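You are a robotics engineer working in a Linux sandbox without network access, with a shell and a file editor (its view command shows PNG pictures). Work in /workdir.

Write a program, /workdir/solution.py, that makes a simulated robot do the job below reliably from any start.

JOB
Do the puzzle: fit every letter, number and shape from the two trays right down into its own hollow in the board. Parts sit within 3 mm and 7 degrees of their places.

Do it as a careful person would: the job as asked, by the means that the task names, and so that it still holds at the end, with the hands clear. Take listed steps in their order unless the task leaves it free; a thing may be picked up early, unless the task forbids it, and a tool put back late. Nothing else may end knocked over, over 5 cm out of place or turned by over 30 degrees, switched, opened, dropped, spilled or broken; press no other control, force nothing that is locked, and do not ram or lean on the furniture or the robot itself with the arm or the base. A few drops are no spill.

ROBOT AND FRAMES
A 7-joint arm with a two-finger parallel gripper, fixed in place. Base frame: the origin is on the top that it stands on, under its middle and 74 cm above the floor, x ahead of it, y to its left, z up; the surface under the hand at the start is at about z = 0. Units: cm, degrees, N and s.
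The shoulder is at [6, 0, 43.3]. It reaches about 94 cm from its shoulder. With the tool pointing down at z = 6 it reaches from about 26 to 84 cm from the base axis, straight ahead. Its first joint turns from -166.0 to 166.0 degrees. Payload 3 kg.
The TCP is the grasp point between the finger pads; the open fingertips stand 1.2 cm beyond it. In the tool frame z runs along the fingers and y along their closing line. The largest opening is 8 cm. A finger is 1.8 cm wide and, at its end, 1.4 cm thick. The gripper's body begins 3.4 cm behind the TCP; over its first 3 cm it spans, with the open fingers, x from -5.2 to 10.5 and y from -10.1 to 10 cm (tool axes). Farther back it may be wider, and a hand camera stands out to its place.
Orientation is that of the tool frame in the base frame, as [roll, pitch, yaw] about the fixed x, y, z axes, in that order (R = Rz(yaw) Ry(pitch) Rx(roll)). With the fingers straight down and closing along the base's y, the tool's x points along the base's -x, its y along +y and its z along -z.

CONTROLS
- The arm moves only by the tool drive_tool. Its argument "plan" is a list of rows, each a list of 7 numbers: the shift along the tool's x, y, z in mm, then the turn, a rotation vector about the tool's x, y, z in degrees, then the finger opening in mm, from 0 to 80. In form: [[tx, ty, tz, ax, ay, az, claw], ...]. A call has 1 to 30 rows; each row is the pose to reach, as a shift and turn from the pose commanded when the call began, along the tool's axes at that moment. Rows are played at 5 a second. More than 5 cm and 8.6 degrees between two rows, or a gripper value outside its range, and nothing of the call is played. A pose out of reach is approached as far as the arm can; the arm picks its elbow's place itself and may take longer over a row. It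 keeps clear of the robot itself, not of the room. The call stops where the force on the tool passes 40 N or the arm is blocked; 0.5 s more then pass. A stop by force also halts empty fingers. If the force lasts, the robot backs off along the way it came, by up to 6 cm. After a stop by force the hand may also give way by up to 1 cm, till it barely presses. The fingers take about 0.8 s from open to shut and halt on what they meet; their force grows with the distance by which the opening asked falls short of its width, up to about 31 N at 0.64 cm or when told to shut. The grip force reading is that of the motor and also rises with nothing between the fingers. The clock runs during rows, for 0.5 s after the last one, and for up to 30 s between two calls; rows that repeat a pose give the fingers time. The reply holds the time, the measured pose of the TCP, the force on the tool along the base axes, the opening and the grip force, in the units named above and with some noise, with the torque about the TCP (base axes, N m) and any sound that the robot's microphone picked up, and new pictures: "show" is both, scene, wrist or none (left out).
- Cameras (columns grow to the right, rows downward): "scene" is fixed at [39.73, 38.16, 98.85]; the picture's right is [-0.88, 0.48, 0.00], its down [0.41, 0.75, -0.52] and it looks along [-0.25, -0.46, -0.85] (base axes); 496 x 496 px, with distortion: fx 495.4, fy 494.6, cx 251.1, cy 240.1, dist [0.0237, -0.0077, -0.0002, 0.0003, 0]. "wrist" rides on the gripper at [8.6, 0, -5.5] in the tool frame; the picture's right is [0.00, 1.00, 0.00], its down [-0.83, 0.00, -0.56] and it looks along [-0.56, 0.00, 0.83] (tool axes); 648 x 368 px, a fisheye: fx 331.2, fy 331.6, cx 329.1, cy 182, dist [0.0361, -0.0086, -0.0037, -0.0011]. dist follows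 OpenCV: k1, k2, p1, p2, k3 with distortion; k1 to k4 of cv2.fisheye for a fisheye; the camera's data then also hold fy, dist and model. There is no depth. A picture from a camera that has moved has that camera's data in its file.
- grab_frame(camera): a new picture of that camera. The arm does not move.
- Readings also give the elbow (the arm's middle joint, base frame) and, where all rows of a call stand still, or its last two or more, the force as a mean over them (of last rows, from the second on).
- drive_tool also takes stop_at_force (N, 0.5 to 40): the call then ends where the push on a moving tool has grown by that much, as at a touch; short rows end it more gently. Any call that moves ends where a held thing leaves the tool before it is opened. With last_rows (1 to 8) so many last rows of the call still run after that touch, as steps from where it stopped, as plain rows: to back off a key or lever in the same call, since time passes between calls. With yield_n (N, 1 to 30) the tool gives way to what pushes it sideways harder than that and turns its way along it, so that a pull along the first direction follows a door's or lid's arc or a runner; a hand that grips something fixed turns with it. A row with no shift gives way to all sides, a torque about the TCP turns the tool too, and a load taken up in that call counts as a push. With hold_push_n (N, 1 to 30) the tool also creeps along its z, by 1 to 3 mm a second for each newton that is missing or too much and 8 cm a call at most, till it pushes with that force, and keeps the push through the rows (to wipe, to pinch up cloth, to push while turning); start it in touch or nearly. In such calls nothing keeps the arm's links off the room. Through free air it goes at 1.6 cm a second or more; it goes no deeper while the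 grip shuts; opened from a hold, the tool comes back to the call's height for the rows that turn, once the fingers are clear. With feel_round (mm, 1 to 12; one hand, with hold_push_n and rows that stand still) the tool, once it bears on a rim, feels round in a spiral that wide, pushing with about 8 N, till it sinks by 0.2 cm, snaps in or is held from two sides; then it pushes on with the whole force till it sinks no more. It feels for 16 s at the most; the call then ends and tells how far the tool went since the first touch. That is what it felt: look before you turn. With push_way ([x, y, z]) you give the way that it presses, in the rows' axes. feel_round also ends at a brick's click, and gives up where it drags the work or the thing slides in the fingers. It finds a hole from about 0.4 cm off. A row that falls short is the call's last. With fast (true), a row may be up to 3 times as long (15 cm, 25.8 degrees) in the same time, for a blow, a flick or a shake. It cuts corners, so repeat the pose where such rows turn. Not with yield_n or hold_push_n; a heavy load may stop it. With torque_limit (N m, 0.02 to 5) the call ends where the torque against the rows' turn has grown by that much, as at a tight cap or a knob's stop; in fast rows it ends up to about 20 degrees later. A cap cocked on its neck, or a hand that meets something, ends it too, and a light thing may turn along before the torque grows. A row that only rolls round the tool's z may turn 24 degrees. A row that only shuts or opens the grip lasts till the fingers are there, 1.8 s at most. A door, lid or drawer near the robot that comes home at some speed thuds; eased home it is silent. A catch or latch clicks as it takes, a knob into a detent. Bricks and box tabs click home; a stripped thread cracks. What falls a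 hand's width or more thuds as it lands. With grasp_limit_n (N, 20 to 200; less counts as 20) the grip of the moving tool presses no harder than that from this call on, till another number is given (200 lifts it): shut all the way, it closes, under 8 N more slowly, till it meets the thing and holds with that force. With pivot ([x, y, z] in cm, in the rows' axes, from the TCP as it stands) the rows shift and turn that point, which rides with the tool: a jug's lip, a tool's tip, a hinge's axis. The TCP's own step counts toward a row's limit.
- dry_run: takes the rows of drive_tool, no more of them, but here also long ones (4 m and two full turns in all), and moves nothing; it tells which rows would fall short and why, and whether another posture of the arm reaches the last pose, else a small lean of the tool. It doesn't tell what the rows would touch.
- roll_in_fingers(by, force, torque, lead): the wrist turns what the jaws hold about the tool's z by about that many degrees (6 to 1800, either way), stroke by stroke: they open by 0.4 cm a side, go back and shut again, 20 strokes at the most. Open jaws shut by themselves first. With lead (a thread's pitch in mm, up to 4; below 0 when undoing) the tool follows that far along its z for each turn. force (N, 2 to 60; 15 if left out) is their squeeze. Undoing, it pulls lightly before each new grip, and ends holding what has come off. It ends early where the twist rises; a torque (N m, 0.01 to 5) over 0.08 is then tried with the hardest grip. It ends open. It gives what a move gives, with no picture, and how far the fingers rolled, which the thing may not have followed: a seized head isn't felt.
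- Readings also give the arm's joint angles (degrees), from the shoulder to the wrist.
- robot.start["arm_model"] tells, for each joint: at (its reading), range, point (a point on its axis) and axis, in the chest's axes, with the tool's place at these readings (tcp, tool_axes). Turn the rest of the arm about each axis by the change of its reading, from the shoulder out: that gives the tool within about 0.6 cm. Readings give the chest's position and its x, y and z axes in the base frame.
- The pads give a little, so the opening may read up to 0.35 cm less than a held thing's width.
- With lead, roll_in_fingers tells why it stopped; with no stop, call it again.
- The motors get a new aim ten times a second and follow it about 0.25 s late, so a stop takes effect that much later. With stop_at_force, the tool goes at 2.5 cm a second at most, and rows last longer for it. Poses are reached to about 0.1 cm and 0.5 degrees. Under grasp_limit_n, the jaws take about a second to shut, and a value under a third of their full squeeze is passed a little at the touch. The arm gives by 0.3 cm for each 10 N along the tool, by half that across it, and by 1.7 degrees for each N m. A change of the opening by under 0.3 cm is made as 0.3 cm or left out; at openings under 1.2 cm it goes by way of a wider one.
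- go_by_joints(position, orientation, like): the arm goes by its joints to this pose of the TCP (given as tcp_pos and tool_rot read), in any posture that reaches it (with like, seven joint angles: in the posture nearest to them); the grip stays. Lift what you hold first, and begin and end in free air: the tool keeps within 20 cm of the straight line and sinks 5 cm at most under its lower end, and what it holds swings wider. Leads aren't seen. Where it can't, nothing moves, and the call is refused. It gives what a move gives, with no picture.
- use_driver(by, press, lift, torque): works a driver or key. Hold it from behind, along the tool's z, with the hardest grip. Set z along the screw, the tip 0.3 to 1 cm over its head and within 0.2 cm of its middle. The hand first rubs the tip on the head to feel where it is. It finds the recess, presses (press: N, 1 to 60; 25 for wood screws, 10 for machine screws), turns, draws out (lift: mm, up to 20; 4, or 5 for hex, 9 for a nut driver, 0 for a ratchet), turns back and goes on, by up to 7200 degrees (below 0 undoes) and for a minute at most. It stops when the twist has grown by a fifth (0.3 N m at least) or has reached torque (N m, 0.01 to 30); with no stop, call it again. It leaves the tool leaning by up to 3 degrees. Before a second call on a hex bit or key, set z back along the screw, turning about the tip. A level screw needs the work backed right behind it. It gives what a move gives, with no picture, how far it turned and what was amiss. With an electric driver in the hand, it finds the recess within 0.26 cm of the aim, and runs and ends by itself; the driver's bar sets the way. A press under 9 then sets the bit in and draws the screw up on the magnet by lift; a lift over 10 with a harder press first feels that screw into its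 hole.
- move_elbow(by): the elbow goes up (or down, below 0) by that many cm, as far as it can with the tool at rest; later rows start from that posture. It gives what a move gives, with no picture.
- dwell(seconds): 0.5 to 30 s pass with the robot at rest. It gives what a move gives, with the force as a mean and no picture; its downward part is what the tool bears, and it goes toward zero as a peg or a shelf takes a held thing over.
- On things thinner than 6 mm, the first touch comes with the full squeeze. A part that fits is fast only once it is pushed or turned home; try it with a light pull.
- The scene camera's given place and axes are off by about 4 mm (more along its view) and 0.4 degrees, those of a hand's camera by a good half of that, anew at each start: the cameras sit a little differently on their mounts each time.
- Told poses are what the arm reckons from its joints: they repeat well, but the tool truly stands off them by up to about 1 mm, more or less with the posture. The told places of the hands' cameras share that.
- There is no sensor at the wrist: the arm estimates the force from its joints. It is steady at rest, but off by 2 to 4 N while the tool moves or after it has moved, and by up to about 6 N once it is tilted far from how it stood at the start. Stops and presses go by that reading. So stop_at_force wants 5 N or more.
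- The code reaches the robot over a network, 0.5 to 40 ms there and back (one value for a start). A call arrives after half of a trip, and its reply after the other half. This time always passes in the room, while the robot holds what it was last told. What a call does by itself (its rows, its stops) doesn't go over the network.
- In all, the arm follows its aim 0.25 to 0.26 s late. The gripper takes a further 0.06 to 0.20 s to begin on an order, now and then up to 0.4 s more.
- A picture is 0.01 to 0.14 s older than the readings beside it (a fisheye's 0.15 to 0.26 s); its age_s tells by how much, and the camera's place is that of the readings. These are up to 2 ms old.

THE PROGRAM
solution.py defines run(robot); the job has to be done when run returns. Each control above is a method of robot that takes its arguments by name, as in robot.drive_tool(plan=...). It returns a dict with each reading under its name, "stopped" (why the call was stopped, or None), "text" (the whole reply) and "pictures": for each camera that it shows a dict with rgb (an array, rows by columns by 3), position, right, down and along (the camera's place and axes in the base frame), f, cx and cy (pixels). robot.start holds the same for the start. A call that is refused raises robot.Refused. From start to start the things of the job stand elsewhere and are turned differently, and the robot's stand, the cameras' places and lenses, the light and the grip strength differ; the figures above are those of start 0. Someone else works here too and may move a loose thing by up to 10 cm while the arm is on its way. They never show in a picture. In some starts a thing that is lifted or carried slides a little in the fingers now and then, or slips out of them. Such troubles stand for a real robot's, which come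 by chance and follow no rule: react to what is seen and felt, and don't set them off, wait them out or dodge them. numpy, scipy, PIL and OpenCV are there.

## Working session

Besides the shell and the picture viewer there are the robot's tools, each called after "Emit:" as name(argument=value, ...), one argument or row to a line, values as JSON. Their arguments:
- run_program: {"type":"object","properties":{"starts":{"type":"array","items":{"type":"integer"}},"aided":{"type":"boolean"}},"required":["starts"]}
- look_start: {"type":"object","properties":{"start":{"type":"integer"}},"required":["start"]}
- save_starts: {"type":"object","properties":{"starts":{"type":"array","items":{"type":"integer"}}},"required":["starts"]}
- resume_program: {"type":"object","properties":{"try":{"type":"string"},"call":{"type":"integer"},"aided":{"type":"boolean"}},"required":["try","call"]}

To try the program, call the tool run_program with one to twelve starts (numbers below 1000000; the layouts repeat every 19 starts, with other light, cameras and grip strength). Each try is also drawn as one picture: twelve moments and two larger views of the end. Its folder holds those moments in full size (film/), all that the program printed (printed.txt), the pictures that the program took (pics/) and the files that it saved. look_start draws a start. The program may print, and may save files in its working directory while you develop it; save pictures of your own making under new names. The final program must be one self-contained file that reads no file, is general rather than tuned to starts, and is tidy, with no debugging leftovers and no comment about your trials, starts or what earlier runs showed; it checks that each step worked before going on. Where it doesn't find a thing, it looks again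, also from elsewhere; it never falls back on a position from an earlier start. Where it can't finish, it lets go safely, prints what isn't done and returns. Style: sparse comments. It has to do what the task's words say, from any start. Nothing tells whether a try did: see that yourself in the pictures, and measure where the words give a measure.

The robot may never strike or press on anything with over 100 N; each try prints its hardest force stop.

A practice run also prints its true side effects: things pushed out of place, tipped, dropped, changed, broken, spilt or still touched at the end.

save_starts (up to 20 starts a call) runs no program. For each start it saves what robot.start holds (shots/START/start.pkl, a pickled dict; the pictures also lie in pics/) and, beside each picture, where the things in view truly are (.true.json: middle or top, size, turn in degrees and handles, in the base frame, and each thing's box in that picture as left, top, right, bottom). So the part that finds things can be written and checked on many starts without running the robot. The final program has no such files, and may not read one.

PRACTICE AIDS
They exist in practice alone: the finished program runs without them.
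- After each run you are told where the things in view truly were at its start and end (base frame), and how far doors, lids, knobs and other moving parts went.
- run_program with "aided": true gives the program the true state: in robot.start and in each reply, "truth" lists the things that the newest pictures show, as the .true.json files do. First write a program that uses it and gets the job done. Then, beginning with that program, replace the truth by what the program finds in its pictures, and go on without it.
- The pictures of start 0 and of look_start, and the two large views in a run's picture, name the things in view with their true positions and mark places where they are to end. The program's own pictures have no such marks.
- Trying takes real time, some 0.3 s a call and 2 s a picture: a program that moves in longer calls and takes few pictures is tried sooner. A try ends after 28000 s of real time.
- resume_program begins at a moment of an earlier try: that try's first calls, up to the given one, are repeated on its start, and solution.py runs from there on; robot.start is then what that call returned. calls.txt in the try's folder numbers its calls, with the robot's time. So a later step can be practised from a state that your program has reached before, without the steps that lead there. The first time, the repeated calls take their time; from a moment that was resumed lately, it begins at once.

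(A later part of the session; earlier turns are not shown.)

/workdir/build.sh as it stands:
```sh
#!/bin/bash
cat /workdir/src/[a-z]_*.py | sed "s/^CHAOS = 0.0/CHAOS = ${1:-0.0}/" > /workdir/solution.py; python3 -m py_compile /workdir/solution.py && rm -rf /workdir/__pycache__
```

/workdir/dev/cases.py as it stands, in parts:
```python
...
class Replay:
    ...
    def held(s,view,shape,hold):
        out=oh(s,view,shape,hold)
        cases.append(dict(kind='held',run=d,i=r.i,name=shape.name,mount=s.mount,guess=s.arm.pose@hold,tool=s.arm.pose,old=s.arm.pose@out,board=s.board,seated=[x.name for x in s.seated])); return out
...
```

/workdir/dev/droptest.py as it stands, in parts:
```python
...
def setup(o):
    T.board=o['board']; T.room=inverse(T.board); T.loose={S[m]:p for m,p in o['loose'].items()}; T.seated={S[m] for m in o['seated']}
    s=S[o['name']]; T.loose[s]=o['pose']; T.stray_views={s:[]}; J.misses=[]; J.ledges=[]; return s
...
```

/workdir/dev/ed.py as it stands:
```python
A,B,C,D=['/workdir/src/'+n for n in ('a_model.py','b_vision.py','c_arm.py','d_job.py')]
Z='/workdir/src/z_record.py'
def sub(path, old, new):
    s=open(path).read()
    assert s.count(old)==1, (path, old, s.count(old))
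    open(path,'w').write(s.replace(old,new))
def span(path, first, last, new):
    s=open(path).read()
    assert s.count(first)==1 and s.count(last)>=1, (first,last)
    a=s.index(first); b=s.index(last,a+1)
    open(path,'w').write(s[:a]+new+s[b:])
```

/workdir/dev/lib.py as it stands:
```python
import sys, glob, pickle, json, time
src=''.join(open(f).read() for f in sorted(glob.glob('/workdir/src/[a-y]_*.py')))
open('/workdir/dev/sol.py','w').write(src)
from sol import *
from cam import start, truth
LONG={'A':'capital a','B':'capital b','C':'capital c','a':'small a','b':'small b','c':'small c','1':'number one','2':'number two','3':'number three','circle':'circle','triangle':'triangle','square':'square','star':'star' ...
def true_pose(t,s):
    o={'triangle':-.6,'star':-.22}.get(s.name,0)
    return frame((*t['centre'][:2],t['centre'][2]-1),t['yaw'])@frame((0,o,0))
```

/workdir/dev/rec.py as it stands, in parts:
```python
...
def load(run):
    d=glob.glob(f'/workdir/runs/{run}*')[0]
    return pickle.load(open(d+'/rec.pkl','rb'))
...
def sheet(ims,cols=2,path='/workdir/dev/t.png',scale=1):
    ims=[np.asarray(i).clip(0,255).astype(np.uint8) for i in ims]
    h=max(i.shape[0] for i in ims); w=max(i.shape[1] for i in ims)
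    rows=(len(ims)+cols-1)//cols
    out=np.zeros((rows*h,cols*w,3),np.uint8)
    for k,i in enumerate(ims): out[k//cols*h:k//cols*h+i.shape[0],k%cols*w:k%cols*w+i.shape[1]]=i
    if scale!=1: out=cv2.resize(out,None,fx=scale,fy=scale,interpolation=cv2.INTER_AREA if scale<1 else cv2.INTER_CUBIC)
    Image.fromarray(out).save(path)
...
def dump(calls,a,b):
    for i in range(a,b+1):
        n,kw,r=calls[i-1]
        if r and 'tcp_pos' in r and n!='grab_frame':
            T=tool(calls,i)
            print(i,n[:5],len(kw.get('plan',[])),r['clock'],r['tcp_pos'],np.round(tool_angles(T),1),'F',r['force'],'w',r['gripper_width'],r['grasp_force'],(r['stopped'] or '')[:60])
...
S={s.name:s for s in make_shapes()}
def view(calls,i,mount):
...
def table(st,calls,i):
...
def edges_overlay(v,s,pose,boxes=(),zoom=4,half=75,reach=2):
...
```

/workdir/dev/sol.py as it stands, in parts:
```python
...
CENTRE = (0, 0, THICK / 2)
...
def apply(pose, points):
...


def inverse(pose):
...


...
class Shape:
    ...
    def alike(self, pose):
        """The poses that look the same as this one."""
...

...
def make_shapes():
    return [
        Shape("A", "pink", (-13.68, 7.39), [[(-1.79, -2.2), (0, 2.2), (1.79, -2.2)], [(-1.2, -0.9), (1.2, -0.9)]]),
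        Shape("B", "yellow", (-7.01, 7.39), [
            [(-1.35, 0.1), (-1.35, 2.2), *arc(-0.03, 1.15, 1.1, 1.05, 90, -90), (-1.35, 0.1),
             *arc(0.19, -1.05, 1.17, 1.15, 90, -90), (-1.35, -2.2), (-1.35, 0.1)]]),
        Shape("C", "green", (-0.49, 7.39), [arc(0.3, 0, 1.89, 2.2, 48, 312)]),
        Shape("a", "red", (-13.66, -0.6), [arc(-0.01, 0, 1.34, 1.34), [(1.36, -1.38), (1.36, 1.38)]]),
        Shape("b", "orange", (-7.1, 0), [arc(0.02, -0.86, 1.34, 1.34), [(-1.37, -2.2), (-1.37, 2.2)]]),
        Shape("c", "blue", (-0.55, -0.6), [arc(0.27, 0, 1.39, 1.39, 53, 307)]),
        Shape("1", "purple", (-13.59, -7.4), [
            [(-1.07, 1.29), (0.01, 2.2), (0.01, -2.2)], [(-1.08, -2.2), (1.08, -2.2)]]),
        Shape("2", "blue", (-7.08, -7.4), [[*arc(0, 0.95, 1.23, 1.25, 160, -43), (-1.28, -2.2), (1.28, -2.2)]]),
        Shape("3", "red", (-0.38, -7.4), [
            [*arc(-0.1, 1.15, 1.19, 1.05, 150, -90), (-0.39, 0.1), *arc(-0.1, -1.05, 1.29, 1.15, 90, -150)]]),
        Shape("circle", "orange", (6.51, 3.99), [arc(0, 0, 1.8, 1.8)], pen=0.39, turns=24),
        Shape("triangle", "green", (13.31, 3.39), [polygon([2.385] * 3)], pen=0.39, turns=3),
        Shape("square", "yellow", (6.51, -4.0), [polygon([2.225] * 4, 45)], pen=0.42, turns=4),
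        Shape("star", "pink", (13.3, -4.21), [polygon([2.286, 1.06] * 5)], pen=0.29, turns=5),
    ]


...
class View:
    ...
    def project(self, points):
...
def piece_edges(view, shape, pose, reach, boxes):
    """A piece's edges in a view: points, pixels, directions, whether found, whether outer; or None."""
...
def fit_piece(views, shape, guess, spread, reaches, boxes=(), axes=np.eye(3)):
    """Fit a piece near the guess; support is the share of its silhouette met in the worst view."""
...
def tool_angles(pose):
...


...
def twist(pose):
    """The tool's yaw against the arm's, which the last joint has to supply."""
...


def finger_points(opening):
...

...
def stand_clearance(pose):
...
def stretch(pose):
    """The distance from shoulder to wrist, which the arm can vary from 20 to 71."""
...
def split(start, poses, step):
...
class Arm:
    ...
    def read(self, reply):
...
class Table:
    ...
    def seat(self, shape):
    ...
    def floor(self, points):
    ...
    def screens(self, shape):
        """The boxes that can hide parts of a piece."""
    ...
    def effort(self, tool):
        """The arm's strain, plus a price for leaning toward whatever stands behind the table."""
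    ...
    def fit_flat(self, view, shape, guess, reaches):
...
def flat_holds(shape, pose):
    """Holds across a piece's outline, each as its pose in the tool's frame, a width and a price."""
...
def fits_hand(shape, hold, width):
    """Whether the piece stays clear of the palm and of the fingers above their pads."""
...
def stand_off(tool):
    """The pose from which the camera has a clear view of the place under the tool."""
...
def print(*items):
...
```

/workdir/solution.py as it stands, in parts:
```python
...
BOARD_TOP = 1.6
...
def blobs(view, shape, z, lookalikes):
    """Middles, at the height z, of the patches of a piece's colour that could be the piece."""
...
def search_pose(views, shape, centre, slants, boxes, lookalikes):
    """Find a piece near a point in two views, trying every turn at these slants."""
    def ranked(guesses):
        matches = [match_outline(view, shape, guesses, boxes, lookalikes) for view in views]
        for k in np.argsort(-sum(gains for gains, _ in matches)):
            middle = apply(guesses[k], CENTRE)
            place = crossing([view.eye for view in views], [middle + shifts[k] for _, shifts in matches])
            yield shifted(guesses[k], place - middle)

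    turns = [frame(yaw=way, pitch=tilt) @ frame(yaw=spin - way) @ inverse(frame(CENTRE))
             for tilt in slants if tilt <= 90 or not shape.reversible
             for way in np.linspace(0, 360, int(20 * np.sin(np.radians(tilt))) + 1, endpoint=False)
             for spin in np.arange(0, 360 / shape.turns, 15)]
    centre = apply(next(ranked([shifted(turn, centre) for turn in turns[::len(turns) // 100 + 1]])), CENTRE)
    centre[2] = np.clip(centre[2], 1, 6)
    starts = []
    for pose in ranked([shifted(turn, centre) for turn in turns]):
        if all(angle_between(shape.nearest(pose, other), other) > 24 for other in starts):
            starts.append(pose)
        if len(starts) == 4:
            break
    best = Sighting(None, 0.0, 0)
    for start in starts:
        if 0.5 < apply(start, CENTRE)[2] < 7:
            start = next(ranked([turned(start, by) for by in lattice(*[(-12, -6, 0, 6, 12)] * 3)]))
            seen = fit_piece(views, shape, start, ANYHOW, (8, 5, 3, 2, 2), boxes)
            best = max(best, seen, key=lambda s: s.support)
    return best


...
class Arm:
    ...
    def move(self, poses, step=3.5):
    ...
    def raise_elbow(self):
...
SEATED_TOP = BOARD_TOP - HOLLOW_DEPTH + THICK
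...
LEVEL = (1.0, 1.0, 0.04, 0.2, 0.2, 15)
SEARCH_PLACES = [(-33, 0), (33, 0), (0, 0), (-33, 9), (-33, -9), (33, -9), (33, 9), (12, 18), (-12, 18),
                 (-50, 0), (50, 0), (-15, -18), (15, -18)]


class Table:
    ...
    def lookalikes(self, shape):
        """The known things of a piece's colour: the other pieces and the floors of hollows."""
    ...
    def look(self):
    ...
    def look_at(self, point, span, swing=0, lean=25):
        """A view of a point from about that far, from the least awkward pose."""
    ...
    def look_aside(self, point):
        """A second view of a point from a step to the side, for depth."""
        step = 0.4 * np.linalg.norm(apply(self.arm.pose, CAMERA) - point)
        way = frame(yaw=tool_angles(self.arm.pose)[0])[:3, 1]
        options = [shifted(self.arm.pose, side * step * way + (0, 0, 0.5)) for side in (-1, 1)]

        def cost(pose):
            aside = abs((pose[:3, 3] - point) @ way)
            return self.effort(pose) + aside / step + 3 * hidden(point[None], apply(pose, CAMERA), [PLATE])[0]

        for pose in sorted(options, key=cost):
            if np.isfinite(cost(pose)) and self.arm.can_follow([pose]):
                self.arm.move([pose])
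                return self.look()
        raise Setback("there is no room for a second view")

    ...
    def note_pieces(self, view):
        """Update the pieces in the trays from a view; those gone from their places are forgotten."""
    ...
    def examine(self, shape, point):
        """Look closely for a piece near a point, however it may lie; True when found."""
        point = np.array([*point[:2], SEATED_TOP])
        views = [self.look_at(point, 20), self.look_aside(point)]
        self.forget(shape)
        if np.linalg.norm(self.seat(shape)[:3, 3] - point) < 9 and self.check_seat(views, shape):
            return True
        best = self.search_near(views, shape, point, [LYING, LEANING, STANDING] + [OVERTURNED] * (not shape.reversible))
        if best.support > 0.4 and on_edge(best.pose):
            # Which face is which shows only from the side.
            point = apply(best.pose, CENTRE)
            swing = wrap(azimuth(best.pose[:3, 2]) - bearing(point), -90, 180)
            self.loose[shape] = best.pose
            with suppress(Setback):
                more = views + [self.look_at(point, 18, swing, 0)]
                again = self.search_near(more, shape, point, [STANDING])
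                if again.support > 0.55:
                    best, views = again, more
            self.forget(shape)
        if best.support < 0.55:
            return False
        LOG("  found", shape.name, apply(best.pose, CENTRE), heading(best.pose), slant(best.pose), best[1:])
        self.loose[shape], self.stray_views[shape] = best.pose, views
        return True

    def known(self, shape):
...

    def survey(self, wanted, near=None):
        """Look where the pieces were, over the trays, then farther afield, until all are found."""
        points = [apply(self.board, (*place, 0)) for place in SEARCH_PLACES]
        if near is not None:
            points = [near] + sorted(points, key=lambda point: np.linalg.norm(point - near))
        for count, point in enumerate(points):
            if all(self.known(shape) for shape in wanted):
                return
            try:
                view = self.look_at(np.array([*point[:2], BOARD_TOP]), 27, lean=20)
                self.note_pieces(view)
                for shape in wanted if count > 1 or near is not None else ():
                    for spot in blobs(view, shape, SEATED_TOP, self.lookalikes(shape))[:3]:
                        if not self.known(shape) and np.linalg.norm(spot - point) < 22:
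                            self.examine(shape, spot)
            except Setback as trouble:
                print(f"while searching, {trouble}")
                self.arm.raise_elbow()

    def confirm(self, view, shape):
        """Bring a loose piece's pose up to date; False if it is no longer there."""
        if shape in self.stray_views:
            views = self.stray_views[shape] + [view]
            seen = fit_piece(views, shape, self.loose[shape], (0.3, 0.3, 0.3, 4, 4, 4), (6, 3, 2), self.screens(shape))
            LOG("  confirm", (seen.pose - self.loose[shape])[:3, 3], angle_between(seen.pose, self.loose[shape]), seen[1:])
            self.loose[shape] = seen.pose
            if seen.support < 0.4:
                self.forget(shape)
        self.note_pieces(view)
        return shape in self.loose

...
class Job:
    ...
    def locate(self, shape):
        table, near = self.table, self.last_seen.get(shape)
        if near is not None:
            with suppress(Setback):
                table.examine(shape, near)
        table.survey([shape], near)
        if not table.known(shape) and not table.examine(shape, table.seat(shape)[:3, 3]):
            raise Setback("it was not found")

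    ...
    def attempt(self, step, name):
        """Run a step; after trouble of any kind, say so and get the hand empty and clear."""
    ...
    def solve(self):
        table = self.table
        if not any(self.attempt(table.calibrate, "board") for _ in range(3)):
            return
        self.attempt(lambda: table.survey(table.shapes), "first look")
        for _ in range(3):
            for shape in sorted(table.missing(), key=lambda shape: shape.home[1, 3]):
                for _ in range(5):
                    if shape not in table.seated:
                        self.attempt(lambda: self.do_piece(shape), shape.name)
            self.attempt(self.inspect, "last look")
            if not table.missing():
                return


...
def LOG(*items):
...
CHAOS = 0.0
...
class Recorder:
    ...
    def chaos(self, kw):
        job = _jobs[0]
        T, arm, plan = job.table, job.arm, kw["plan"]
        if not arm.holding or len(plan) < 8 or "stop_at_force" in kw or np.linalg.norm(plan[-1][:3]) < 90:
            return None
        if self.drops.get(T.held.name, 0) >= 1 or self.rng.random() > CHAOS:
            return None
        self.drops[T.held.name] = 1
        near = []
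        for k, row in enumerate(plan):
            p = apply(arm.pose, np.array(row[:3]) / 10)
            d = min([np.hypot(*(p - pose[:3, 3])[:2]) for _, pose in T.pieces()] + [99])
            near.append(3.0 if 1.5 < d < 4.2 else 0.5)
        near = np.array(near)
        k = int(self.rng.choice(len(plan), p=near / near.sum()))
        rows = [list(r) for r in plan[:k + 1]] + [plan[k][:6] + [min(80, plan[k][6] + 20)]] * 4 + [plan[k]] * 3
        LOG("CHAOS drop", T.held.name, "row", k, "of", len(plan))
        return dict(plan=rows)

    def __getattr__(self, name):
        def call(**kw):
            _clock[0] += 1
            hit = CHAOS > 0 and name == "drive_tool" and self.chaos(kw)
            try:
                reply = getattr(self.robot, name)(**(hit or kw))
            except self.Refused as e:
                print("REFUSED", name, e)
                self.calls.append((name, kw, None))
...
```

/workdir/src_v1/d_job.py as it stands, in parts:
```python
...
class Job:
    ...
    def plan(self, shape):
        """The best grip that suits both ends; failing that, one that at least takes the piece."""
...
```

View /workdir/dev/t.png

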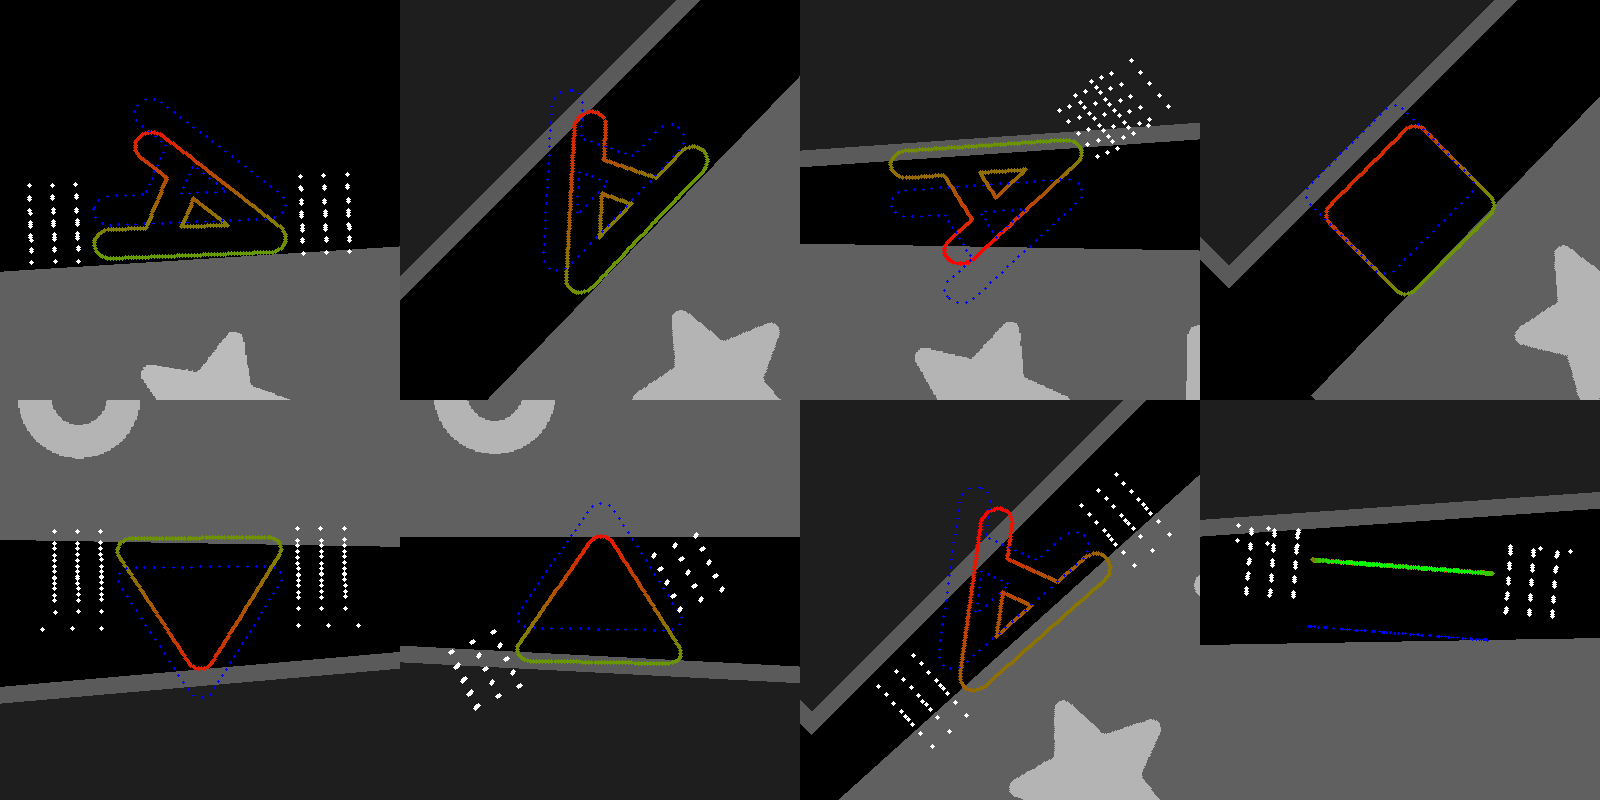

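```bash
cd /workdir/dev; cat > t.py <<'E'
from droptest import *
D={o['seed']:o for o in pickle.load(open('drops.pkl','rb'))}
for k in (1518,569,1051):
    s=setup(D[k]); pose=D[k]['pose']; print(k,apply(pose,CENTRE).round(1))
    for hold,w,price in flat_holds(s,pose):
      for p in s.alike(pose):
        tool=p@inverse(hold); y,lean,roll=tool_angles(tool)
        if -20<lean<50 and abs(roll)<6:
            fingers=apply(tool,finger_points(w+1))
            print(f'yaw {y:.0f} lean {lean:.0f} roll {roll:.0f} eff {T.effort(tool):.1f} {T.effort(stand_off(tool)):.1f} stand {stand_clearance(tool):.1f} stretch {stretch(tool):.1f} twist {twist(tool):.0f} fing {min(fingers[:,2]-T.floor(fingers)):.2f}',fits_hand(s,hold,w))
E
python3 t.py
```

```text
1518 [ 15.  -16.8   1.8]
yaw 45 lean -20 roll 0 eff inf inf stand 0.0 stretch 23.1 twist 106 fing 1.11 True
yaw 45 lean -10 roll 0 eff inf inf stand 0.0 stretch 22.2 twist 106 fing 1.22 True
yaw 45 lean 0 roll 0 eff inf inf stand 0.0 stretch 22.0 twist 106 fing 1.32 True
yaw 45 lean 10 roll 0 eff inf inf stand 0.0 stretch 22.1 twist 106 fing 1.09 True
yaw 45 lean 20 roll 0 eff inf inf stand 0.0 stretch 22.3 twist 106 fing 0.85 True
yaw 45 lean 30 roll 0 eff inf inf stand 0.0 stretch 22.9 twist 105 fing 0.75 True
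yaw -135 lean -10 roll -0 eff inf inf stand 0.0 stretch 22.1 twist -74 fing 1.09 True
yaw 45 lean 40 roll 0 eff inf inf stand 0.0 stretch 24.2 twist 105 fing 0.81 True
yaw -135 lean -0 roll -0 eff inf inf stand 0.0 stretch 22.0 twist -74 fing 1.32 True
yaw -135 lean 10 roll -0 eff inf 3.2 stand 0.0 stretch 22.2 twist -74 fing 1.22 True
yaw -135 lean 20 roll -0 eff inf 2.6 stand 0.0 stretch 23.1 twist -74 fing 1.11 True
yaw -135 lean 30 roll -0 eff inf 1.9 stand 0.0 stretch 24.7 twist -74 fing 1.00 True
yaw -135 lean 40 roll -0 eff inf 1.4 stand 0.0 stretch 27.1 twist -74 fing 0.90 True
yaw -135 lean 50 roll -0 eff inf 1.1 stand 0.0 stretch 30.1 twist -74 fing 0.80 True
569 [ 17.5 -18.7   1.5]
yaw 44 lean -17 roll -0 eff inf inf stand 0.0 stretch 24.9 twist 99 fing -0.20 True
yaw 44 lean -7 roll -0 eff inf inf stand 0.0 stretch 24.3 twist 99 fing -0.30 True
yaw 44 lean 3 roll -0 eff inf inf stand 0.0 stretch 24.1 twist 99 fing -0.44 True
yaw 44 lean 13 roll -0 eff inf inf stand 0.0 stretch 24.3 twist 99 fing -0.66 True
yaw 44 lean 23 roll -0 eff inf inf stand 0.0 stretch 24.8 twist 99 fing -0.16 True
yaw 44 lean 33 roll -0 eff inf inf stand 0.0 stretch 25.9 twist 99 fing -0.31 True
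yaw 44 lean 43 roll -0 eff inf 1.7 stand 0.0 stretch 27.5 twist 98 fing -0.33 True
yaw -136 lean -13 roll 0 eff inf inf stand 0.0 stretch 24.3 twist -81 fing -0.66 True
yaw -136 lean -3 roll 0 eff inf inf stand 0.0 stretch 24.1 twist -81 fing -0.44 True
yaw -136 lean 7 roll 0 eff inf 2.8 stand 0.0 stretch 24.3 twist -81 fing -0.30 True
yaw -136 lean 17 roll 0 eff inf 2.1 stand 0.0 stretch 24.9 twist -81 fing -0.20 True
yaw -136 lean 27 roll 0 eff inf 1.2 stand 0.0 stretch 26.1 twist -81 fing -0.30 True
yaw -136 lean 37 roll 0 eff inf 0.6 stand 0.0 stretch 28.1 twist -81 fing -0.28 False
yaw -136 lean 47 roll 0 eff 1.7 0.3 stand 0.4 stretch 30.7 twist -81 fing -0.59 False
1051 [20.8 -6.8  1.8]
yaw -93 lean -19 roll -3 eff inf inf stand -1.6 stretch 21.5 twist -64 fing 0.38 True
yaw -94 lean -9 roll -3 eff inf inf stand -1.0 stretch 21.4 twist -65 fing 0.53 True
yaw -94 lean 1 roll -3 eff inf inf stand -0.2 stretch 21.5 twist -65 fing 0.65 True
yaw -95 lean 11 roll -3 eff inf inf stand 0.0 stretch 21.8 twist -66 fing 0.49 True
yaw -95 lean 21 roll -3 eff inf 2.8 stand 0.0 stretch 22.9 twist -66 fing 0.31 True
yaw -96 lean 31 roll -3 eff inf inf stand 0.0 stretch 24.9 twist -67 fing 0.10 True
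yaw -96 lean 41 roll -3 eff inf inf stand 0.0 stretch 27.6 twist -67 fing 0.04 True
yaw 85 lean -11 roll 3 eff inf inf stand 0.0 stretch 21.8 twist 114 fing 0.49 True
yaw 86 lean -1 roll 3 eff inf inf stand -0.2 stretch 21.5 twist 115 fing 0.65 True
yaw 86 lean 9 roll 3 eff inf inf stand -1.0 stretch 21.4 twist 115 fing 0.53 True
yaw 87 lean 19 roll 3 eff inf inf stand -1.6 stretch 21.5 twist 116 fing 0.38 True
yaw 87 lean 29 roll 3 eff inf inf stand -1.9 stretch 21.8 twist 116 fing 0.24 False
yaw 88 lean 39 roll 3 eff inf inf stand -2.0 stretch 22.8 twist 116 fing 0.11 False
yaw 89 lean 49 roll 4 eff inf inf stand -2.1 stretch 24.7 twist 117 fing -0.00 False
```

```bash
cd /workdir/dev; cat > t.py <<'E'
from rec import *
st,calls=load('012_start203'); ims=[]
G=[i for i in range(1,len(calls)+1) if calls[i-1][0]=='grab_frame']
for end,name,n in ((256,'triangle',3),(224,'b',2)):
    ids=[i for i in G if i<=end][-n:]; T=table(st,calls,end); s=S[name]; vs=[view(calls,i,T.mount) for i in ids]
    guess=T.loose.get(s,T.seat(s))
    seen=fit_piece(vs,s,guess,(0.3,0.3,0.3,4,4,4),(6,3,2),T.screens(s)); print(ids,seen[1:])
    ims+=[edges_overlay(v,s,seen.pose,T.screens(s),zoom=3,half=85) for v in vs]
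sheet(ims,cols=3)
E
python3 t.py
```

```text
[249, 252, 256] (np.float64(0.45132743362831856), 3)
[221, 224] (np.float64(0.6386554621848739), 2)
```

View /workdir/dev/t.png

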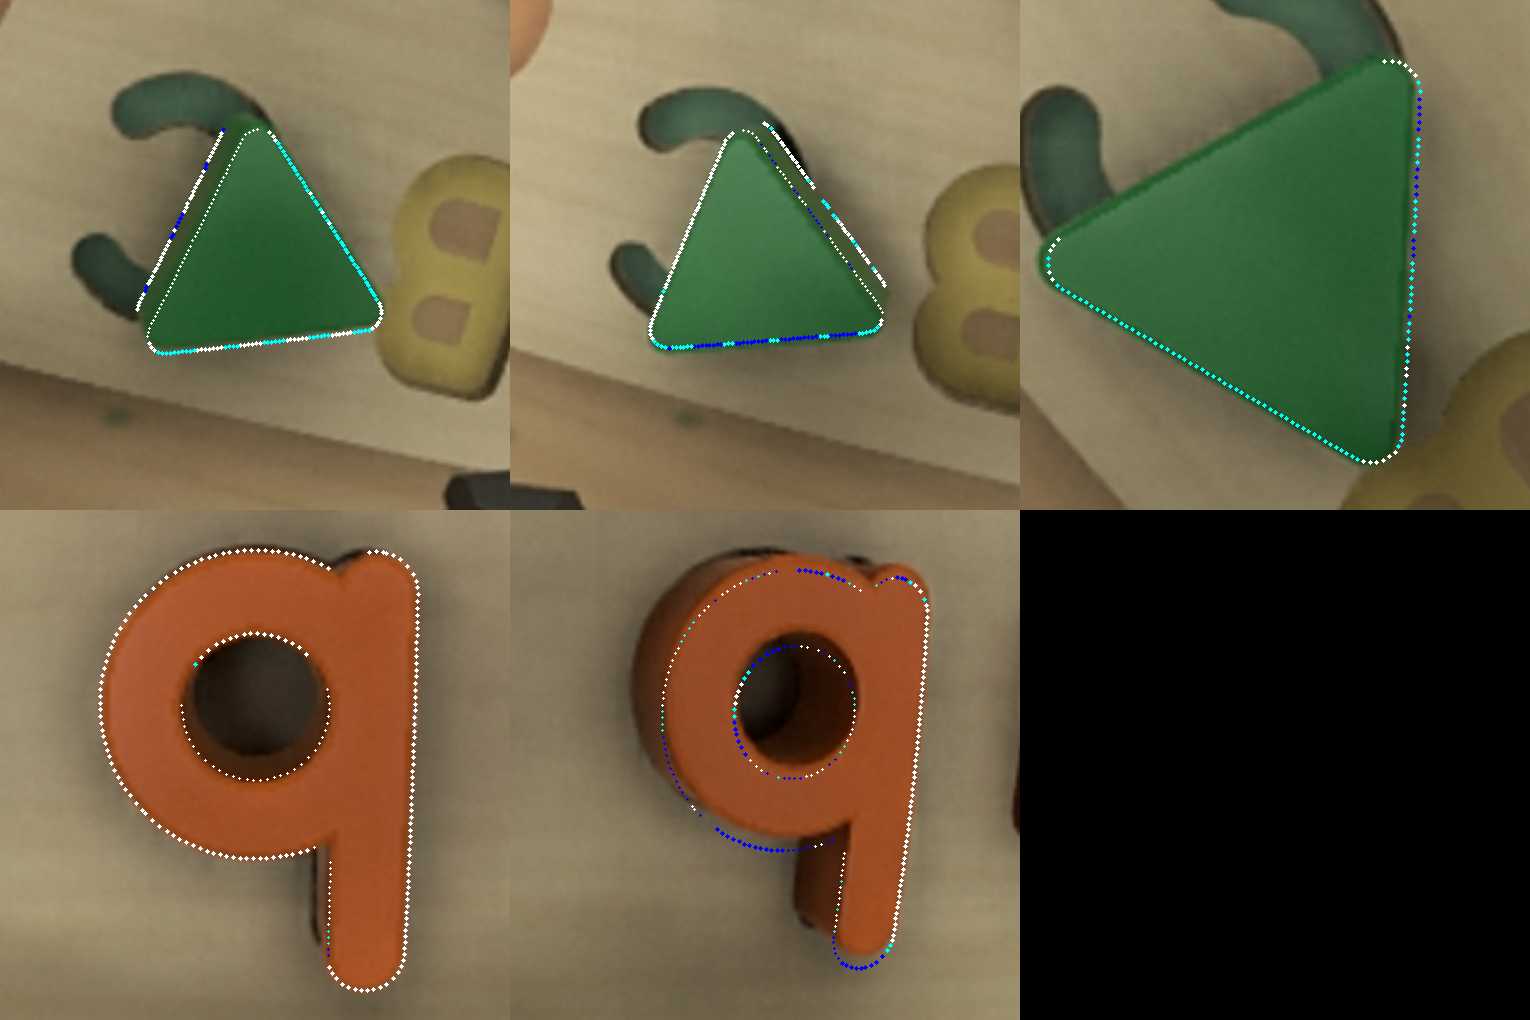

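```bash
cd /workdir/dev; cat > t.py <<'E'
from rec import *
import sol
sol.LOG=lambda *a:None
st,calls=load('012_start203')
for i in range(219,226):
    n,kw,r=calls[i-1]; print(i,n,len(kw.get('plan',[])),r.get('clock'),r.get('tcp_pos'),r.get('tool_rot'),r.get('joint angles',r.get('joints')), [ (np.round(p['position'],2),p.get('age_s')) for p in r.get('pictures',{}).values()])
print(calls[221][2]['text'][:600]); print(calls[222][1]['plan'][-1]); print(calls[222][2]['text'][:700])
# drift between move end and picture
D=[]
R={}
for d in sorted(glob.glob('/workdir/runs/01[12]_*')):
    run=d.split('/')[-1]; st,calls=load(run)
    for i,(n,kw,r) in enumerate(calls,1):
        if n=='grab_frame' and kw['camera']=='wrist' and 'tcp_pos' in r:
            D.append(np.linalg.norm(np.array(r['tcp_pos'])-tool(calls,i-1)[:3,3]))
    L=open(d+'/log.txt').read().split('\n')
    for k,l in enumerate(L):
        w=l.split()
        if len(w)>2 and w[1]=='plan' and len(L[k+1].split())>1 and L[k+1].split()[1]=='seen':
            i=int(L[k+1].split()[0]); T=table(st,calls,i); s=S[w[2]]; v=view(calls,i,T.mount)
            if abs(T.loose[s][2,3]-0.5)>0.2: continue
            p=T.fit_flat(v,s,T.loose[s],(7,4,2,2)).pose
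            e=piece_edges(v,s,p,3,T.screens(s))
            if e is None: continue
            pts,pix,ac,found,outer=e; q=apply(p,pts); m=-((v.project(q)-pix)*ac).sum(1)*np.linalg.norm(q-v.eye,axis=1)/331
            ok=found&outer&(pts[:,2]>1); R.setdefault(s.name,[]).append(np.c_[pts[ok,:2],m[ok]])
print(len(D), np.percentile(D,[50,90,99,100]) if D else None)
for n,a in R.items():
    a=np.vstack(a); out=f'{n} mean {a[:,2].mean():.3f} sd {a[:,2].std():.3f}'
    if S[n].turns in(3,4,5):
        r=np.hypot(*a[:,:2].T); b=np.linspace(r.min(),r.max()+1e-6,6); out+=' by radius '+str([round(np.median(a[(r>=x)&(r<y),2]),3) for x,y in zip(b,b[1:])])
    print(out)
E
python3 t.py
```

```text
219 drive_tool 5 284.9 [37.78, -3.15, 6.26] [179.9, -21.2, 140.2] [-29.7, 30.2, 16.6, 152.1, 3.0, 17.9, 23.0] []
220 drive_tool 3 286.1 [41.37, -6.08, 6.79] [179.9, -21.2, 140.2] [-30.4, 30.8, 14.9, 145.5, 2.0, 24.1, 21.6] []
221 grab_frame 0 None None None None [(array([36.72, -2.21, 15.  ]), 0.209)]
222 dry_run 1 None None None None []
223 drive_tool 3 287.3 [38.0, -10.13, 7.25] [179.6, -21.1, 140.2] [-35.1, 28.3, 12.6, 149.3, 1.0, 23.2, 15.9] []
224 grab_frame 0 None None None None [(array([33.36, -6.24, 15.46]), 0.196)]
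225 drive_tool 2 288.4 [37.99, -10.1, 8.95] [179.7, -21.1, 140.2] [-35.7, 24.8, 13.6, 150.5, 1.9, 25.4, 15.6] []
every row is in reach
[1.808122850410392, -52.54164745877073, -4.75332867351014, 0.0, 0.0, 0.0, 80.0]
clock: 287.3
tcp_pos: [38.0, -10.13, 7.25]
tool_rot: [179.6, -21.1, 140.2]
force: [0.7, -0.8, 1.1]
wrist_torque: [0.09, -0.02, -0.14]
gripper_width: 7.98
grasp_force: 0.1
joint angles: [-35.1, 28.3, 12.6, 149.3, 1.0, 23.2, 15.9]
elbow: [25.1, -11.19, 67.28]
joints allow a turn about the tool's z of: [140.0, -270.0]
chest position: [0.01, -0.0, 43.31]
chest axes: [[1.0, 0.0, 0.0], [0.0, 1.0, 0.0], [0.0, 0.0, 1.0]]
0 None
2 mean 0.008 sd 0.014
3 mean 0.003 sd 0.012
star mean 0.017 sd 0.012 by radius [np.float64(0.021), np.float64(0.021), np.float64(0.018), np.float64(0.016), np.float64(0.013)]
a mean 0.011 sd 0.011
c mean 0.014 sd 0.011
b mean -0.000 sd 0.014
triangle mean 0.014 sd 0.010 by radius [np.float64(0.014), np.float64(0.015), np.float64(0.013), np.float64(0.013), np.float64(0.014)]
circle mean 0.002 sd 0.011
A mean 0.010 sd 0.015
B mean 0.002 sd 0.015
C mean 0.000 sd 0.011
1 mean 0.005 sd 0.018
square mean 0.003 sd 0.019 by radius [np.float64(0.002), np.float64(-0.001), np.float64(-0.001), np.float64(-0.002), np.float64(-0.006)]
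```

```bash
cd /workdir/dev; cat > t.py <<'E'
from ed import *
sub(D,'''SEARCH_PLACES = [(-33, 0), (33, 0), (0, 0), (-33, 9), (-33, -9), (33, -9), (33, 9), (12, 18), (-12, 18),
                 (-50, 0), (50, 0), (-15, -18), (15, -18)]
''','''TRAY_PLACES = [(-33, 0), (33, 0), (33, -9), (-33, -9), (33, 9), (-33, 9)]
OTHER_PLACES = [(0, 0), (12, 18), (-12, 18), (-50, 0), (50, 0), (-15, -18), (15, -18)]
''')
sub(D,"self.arm.move([pose])\n                return self.look()","self.arm.move([pose] * 2)\n                return self.look()")
span(D,"    def survey(self, wanted","    def confirm(",'''    def scan(self, point):
        """Note the pieces round a point, and return the view; None if the arm cannot look there."""
        try:
            view = self.look_at(np.array([*point[:2], BOARD_TOP]), 27, lean=20)
        except Setback as trouble:
            print(f"while searching, {trouble}")
            self.arm.raise_elbow()
            return None
        self.note_pieces(view)
        return view

    def survey(self):
        """Look over the trays on both sides of the board until all pieces are known."""
        for place in TRAY_PLACES:
            if not all(self.known(shape) for shape in self.shapes):
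                self.scan(apply(self.board, (*place, 0)))

    def seek(self, shape, near):
        """Look for a piece all over the table, first round a point if one is given."""
        points = [apply(self.board, (*place, 0)) for place in TRAY_PLACES + OTHER_PLACES]
        if near is not None:
            points = [near] + sorted(points, key=lambda point: np.linalg.norm(point - near))
        for point in points:
            view = None if self.known(shape) else self.scan(point)
            for spot in blobs(view, shape, SEATED_TOP, self.lookalikes(shape))[:3] if view else ():
                if not self.known(shape) and np.linalg.norm(spot - point) < 22:
                    with suppress(Setback):
                        self.examine(shape, spot)

''')
sub(D,"        table.survey([shape], near)\n","        table.seek(shape, near)\n")
sub(D,'self.attempt(lambda: table.survey(table.shapes), "first look")','self.attempt(table.survey, "first look")')
sub(D,"            if seen.support < 0.4:\n","            if seen.support < 0.3:\n")
sub(D,'''        if best.support < 0.55:
            return False
''','''        if best.support < 0.6:
            return False
''')
sub(D,'''                if again.support > 0.55:
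''','''                if again.support > 0.6:
''')
sub(B,'''            best = max(best, seen, key=lambda s: s.support)
    return best''','''            if seen.support > best.support and apply(seen.pose, shape.body)[:, 2].min() > -0.7:
                best = seen
    return best''')
sub(Z,'''        near = np.array(near)
''','''        near = np.array(near)
        if CHAOS > 0.95:
            xs = np.array([abs(apply(inverse(T.board) @ arm.pose, np.array(row[:3]) / 10)[0]) for row in plan])
            if not (xs.max() > 21 and xs.min() < 18.5):
                del self.drops[T.held.name]
                return None
            want = self.rng.uniform(18, 22)
            k = int(np.nonzero((xs[:-1] - want) * (xs[1:] - want) <= 0)[0][0]) if xs.min() < want < xs.max() else int(np.abs(xs - want).argmin())
            t = np.clip((want - xs[k]) / (xs[min(k + 1, len(xs) - 1)] - xs[k] + 1e-9), 0, 1)
            mid = list(np.array(plan[k]) * (1 - t) + np.array(plan[min(k + 1, len(xs) - 1)]) * t)
            hold = int(self.rng.integers(0, 3))
            LOG("CHAOS gap drop", T.held.name, want, hold)
            return dict(plan=[list(r) for r in plan[:k + 1]] + [mid] * (1 + hold) + [mid[:6] + [min(80, mid[6] + 20)]] * 4 + [mid] * 3)
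''')
E
python3 t.py; cd ..; python3 dev/final.py; bash build.sh 1.0; grep -n "^CHAOS" solution.py
```

```text
unused globally ['_', '__init__', 'run']
undefined []
1511 lines
1552:CHAOS = 1.0
```

Emit:
run_program(
  starts=[192,193],
  aided=true,
)

```text
start 192: the program ran to its end; ended at 1347 s after 901 calls; force stops 0; side effects: none; picture: runs/013_start192/film.png
truly, at the start (base frame, cm): puzzle board middle [33.6, 8.3, 0.8], turned -94.0 degrees; capital a piece middle [22.4, -19.7, 1.5], turned -70.0 degrees; capital b piece middle [28.7, 34.3, 1.5], turned -130.0 degrees; capital c piece middle [30.3, -30.6, 1.5], turned -42.0 degrees; small a piece middle [37.0, 34.2, 1.5], turned -109.0 degrees; small b piece middle [39.5, -20.8, 1.5], turned -61.0 degrees; small c piece middle [20.2, 47.1, 1.5], turned -150.0 degrees; number one piece middle [38.9, -31.2, 1.5], turned -79.0 degrees; number two piece middle [38.1, 47.6, 1.5], turned -119.0 degrees; number three piece middle [31.0, -20.3, 1.5], turned -50.0 degrees; circle piece middle [20.1, 36.5, 1.5], turned -92.0 degrees; triangle piece middle [29.9, 48.2, 1.5], turned -71.0 degrees; square piece middle [21.7, -30.0, 1.5], turned -125.0 degrees; star piece middle [33.9, 41.0, 1.5], turned -80.0 degrees; left puzzle tray middle [29.1, 41.2, 0.8], turned -92.0 degrees; yellow lead middle [29.1, 60.0, 0.3]
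truly, at the end (base frame, cm): puzzle board middle [33.6, 8.3, 0.8], turned -94.0 degrees; capital a piece middle [41.9, 21.3, 2.0], turned 86.0 degrees; capital b piece middle [41.4, 14.7, 2.0], turned -94.0 degrees; capital c piece middle [41.0, 8.2, 2.0], turned -95.0 degrees; small a piece middle [34.0, 21.9, 2.0], turned -94.0 degrees; small b piece middle [34.1, 15.4, 2.0], turned -94.0 degrees; small c piece middle [33.0, 8.7, 2.0], turned -93.0 degrees; number one piece middle [27.1, 22.2, 2.0], turned -94.0 degrees; number two piece middle [26.6, 15.8, 2.0], turned -94.0 degrees; number three piece middle [26.2, 9.1, 2.0], turned -94.0 degrees; circle piece middle [37.1, 1.4, 2.0], turned -169.0 degrees; triangle piece middle [35.7, -4.8, 2.0], turned 27.0 degrees; square piece middle [29.1, 2.0, 2.0], turned -94.0 degrees; star piece middle [28.3, -4.9, 2.0], turned 123.0 degrees; left puzzle tray middle [29.0, 41.2, 0.8], turned -92.0 degrees
1: it slipped out of the fingers
2: it slipped out of the fingers
3: it slipped out of the fingers
star: it slipped out of the fingers
square: it slipped out of the fingers
square: it needs another grip
square: it slipped out of the fingers
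square: it slipped out of the fingers
c: it slipped out of the fingers
b: it slipped out of the fingers
triangle: it slipped out of the fingers
circle: it slipped out of the fingers
A: it slipped out of the fingers
B: it slipped out of the fingers
C: it slipped out of the fingers
All pieces are in their hollows.
cpu 298

start 193: the program ran to its end; ended at 983 s after 736 calls; force stops 0; side effects: none; picture: runs/013_start193/film.png
truly, at the start (base frame, cm): puzzle board middle [34.6, -9.8, 0.8], turned -136.0 degrees; capital a piece middle [8.2, -21.6, 1.5], turned -112.0 degrees; capital b piece middle [52.7, 9.9, 1.5], turned -173.0 degrees; capital c piece middle [6.6, -35.1, 1.5], turned -84.0 degrees; small a piece middle [58.7, 4.2, 1.5], turned -152.0 degrees; small b piece middle [20.1, -34.1, 1.5], turned -103.0 degrees; small c piece middle [55.1, 25.1, 1.5], turned 167.0 degrees; number one piece middle [12.5, -41.4, 1.5], turned -121.0 degrees; number two piece middle [68.6, 13.3, 1.5], turned -162.0 degrees; number three piece middle [11.1, -28.2, 1.5], turned -49.0 degrees; circle piece middle [47.8, 17.4, 1.5], turned -135.0 degrees; triangle piece middle [63.0, 19.3, 1.5], turned -114.0 degrees; square piece middle [0.7, -28.8, 1.5], turned -167.0 degrees; star piece middle [61.0, 11.4, 1.5], turned -123.0 degrees; left puzzle tray middle [57.6, 14.7, 0.8], turned -135.0 degrees; yellow lead middle [70.1, 28.9, 0.3]
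truly, at the end (base frame, cm): puzzle board middle [34.6, -9.8, 0.8], turned -136.0 degrees; capital a piece middle [49.6, -5.7, 2.0], turned -136.0 degrees; capital b piece middle [44.8, -10.3, 2.0], turned -137.0 degrees; capital c piece middle [40.0, -14.8, 2.0], turned -135.0 degrees; small a piece middle [44.1, 0.0, 2.0], turned -137.0 degrees; small b piece middle [39.7, -4.8, 2.0], turned -136.0 degrees; small c piece middle [34.5, -9.1, 2.0], turned -137.0 degrees; number one piece middle [39.2, 5.0, 2.0], turned -136.0 degrees; number two piece middle [34.5, 0.4, 2.0], turned -136.0 degrees; number three piece middle [29.7, -4.2, 2.0], turned -136.0 degrees; circle piece middle [32.7, -17.2, 2.0], turned -104.0 degrees; triangle piece middle [27.5, -21.0, 2.0], turned -16.0 degrees; square piece middle [27.2, -11.5, 2.0], turned -136.0 degrees; star piece middle [22.2, -16.2, 2.0], turned 45.0 degrees; right puzzle tray middle [10.4, -31.5, 0.8], turned -137.0 degrees
1: it slipped out of the fingers
2: it slipped out of the fingers
3: it slipped out of the fingers
star: it slipped out of the fingers
square: it slipped out of the fingers
square: it needs another grip
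c: it slipped out of the fingers
b: it slipped out of the fingers
triangle: it slipped out of the fingers
circle: it slipped out of the fingers
A: it slipped out of the fingers
B: it slipped out of the fingers
C: it slipped out of the fingers
All pieces are in their hollows.
cpu 134
```

```bash
cd /workdir; for r in 013_start192 013_start193; do echo == $r; grep -E "truth|found|plan|!!|grip|park|push|held" runs/$r/log.txt | awk '/CHAOS/{next} {print}' | cut -c1-130 | awk '/plan square/{p=1} /plan a /{p=0} /plan A /{p=1} /plan B /{p=0} p' ; done
```

```text
== 013_start192
290 plan square 0.12 3.99 [-34.12 20.00 0.00] [-3.13 20.00] dry runs 2
295   grip -0.08 off [0.02 -0.02 -0.00]
297 !! square: it slipped out of the fingers
305       truth square piece [31.20 -11.90 1.80] 86.00 151
308   found square [31.24 -11.77 1.88] 86.81 26.85 [0.98 2]
310 plan square 0.91 3.99 [-93.36 18.15 0.02] [-3.13 45.00] dry runs 2
315   grip -0.06 off [0.01 0.04 0.02]
318       truth square piece [33.70 1.80 5.40] 177.00 177
318   held [0.07 0.04 -0.03] [-0.02 -1.16 0.42] [0.99 1]
321       truth square piece [29.20 2.00 3.00] 176.00 178
324   push [0 0] [-0.01 -0.04 0.68] True
327       truth square piece [33.80 1.70 5.20] 176.00 173
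327   held [0.16 0.00 -0.29] [-0.01 -3.40 0.20] [0.97 1]
327 !! square: it needs another grip
329   park [31.07 -20.32 0.67] -29.35 4.59 [-30.00 45.00 -0.00]
340       truth square piece [31.00 -20.30 1.50] 151.00 180
343   found square [31.02 -20.37 1.31] 61.81 3.92 [1.00 2]
345 plan square 0.11 3.99 [-28.10 20.12 0.27] [-3.33 20.00] dry runs 2
350   grip -0.03 off [-0.07 0.01 -0.05]
352 !! square: it slipped out of the fingers
360       truth square piece [34.00 -12.60 2.00] 176.00 140
363   found square [34.08 -12.55 1.85] 86.70 36.36 [1.00 2]
365 plan square 1.07 3.99 [-93.42 -1.36 0.00] [-3.33 35.00] dry runs 2
370   grip -0.06 off [0.08 -0.04 -0.00]
373       truth square piece [33.90 1.70 5.70] -94.00 175
373   held [0.28 0.09 0.13] [-0.01 -5.04 0.33] [0.90 1]
376       truth square piece [29.00 1.90 3.40] -94.00 179
379   push [0 0] [0.05 0.05 0.38] True
380 !! square: it slipped out of the fingers
388       truth square piece [31.50 1.90 2.60] -94.00 180
391   found square [31.53 1.94 2.39] -2.90 0.62 [0.99 2]
393 plan square 0.09 3.99 [-2.90 19.38 0.00] [-3.46 20.00] dry runs 2
398   grip -0.08 off [0.01 -0.02 -0.04]
401       truth square piece [33.70 1.80 5.50] -93.00 179
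401   held [0.03 0.06 -0.06] [0.17 1.77 0.97] [0.99 1]
404       truth square piece [29.10 2.00 3.30] -94.00 179
407   push [0 0] [-0.02 -0.00 -0.07] True
411       truth square piece [29.10 2.00 2.00] -94.00 180
717 plan A 0.81 4.32 [-0.99 19.99 -0.00] [-25.24 20.00] dry runs 2
722   grip -0.09 off [0.03 -0.06 -0.01]
724 !! A: it slipped out of the fingers
732       truth capital a piece [30.20 -11.20 1.30] -2.00 90
738   found A [30.19 -11.09 1.33] 178.49 90.10 [0.90 3]
739 plan A 18.14 2.00 [-1.25 25.00 -0.01] False dry runs 1
744   grip 0.00 off [-0.03 -0.01 -0.05]
746   park [31.85 -19.61 1.84] 150.09 89.94 [-30.00 25.70 -0.00]
755       truth capital a piece [31.40 -20.50 1.80] -30.00 90
761   found A [31.45 -20.45 1.82] 151.32 89.67 [0.97 3]
762 plan A 10.97 5.75 [60.52 -12.00 -0.00] False dry runs 1
768   grip -0.12 off [0.04 -0.01 -0.04]
770   park [30.86 -20.82 1.22] 93.70 32.71 [-60.00 45.00 0.00]
780       truth capital a piece [30.90 -21.00 1.50] -83.00 180
783   found A [30.97 -20.97 1.50] 97.81 0.58 [0.99 2]
785 plan A 1.23 4.32 [-150.20 19.47 -0.02] [18.76 20.00] dry runs 2
790   grip -0.09 off [-0.00 -0.00 -0.01]
794       truth capital a piece [45.90 22.80 5.40] 86.00 179
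794   held [0.07 0.07 -0.02] [0.20 -1.07 0.56] [0.95 1]
797       truth capital a piece [42.00 21.20 3.30] 85.00 179
800   push [0 0] [-0.00 -0.02 0.07] True
804       truth capital a piece [41.90 21.30 2.00] 86.00 180
== 013_start193
257 plan square 0.12 3.99 [-77.69 20.00 0.00] [-46.20 20.00] dry runs 2
262   grip -0.05 off [-0.09 -0.00 0.03]
264 !! square: it slipped out of the fingers
272       truth square piece [17.30 -25.30 2.00] -159.00 13
275   found square [17.19 -25.19 2.03] 21.40 14.07 [0.84 2]
277 plan square 0.64 3.99 [-67.46 20.08 2.99] [-46.20 15.00] dry runs 2
282   grip 0.07 off [-0.02 0.00 -0.05]
285       truth square piece [30.30 -14.70 5.50] -137.00 9
285   held [-0.01 0.14 0.00] [5.10 3.46 -1.73] [0.82 1]
285 !! square: it needs another grip
287   park [11.20 -28.09 0.69] -91.52 5.29 [-90.00 12.00 -0.00]
301   found square [11.13 -28.06 1.49] -0.53 0.75 [1.00 2]
303 plan square 0.11 3.99 [-90.55 20.41 -0.04] [-46.29 20.00] dry runs 2
308   grip -0.05 off [0.09 -0.02 -0.01]
311   held [0.01 0.01 -0.09] [0.38 -0.25 -0.25] [0.99 1]
317   push [0 0] [-0.01 0.03 -0.05] True
569 plan A 1.60 4.32 [-44.53 30.03 -0.01] [-68.23 30.00] dry runs 2
574   grip -0.07 off [0.02 0.02 -0.04]
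576 !! A: it slipped out of the fingers
584       truth capital a piece [19.20 -21.70 1.90] -110.00 34
587   found A [19.18 -21.68 1.89] -109.90 34.49 [1.00 2]
590 plan A 15.18 5.75 [-136.20 20.51 0.03] False dry runs 3
595   grip -0.11 off [-0.00 -0.07 0.03]
597   park [11.46 -27.91 0.74] -37.58 10.23 [-60.00 45.00 0.00]
609   found A [11.36 -27.67 1.49] -37.93 0.17 [0.99 2]
611 plan A 1.52 4.32 [30.08 19.93 0.01] [-68.23 20.00] dry runs 2
616   grip -0.07 off [-0.01 -0.01 0.00]
619   held [0.01 -0.04 0.05] [-0.32 -0.44 -0.64] [1.00 1]
625   push [0 0] [0.00 -0.06 0.03] True
```

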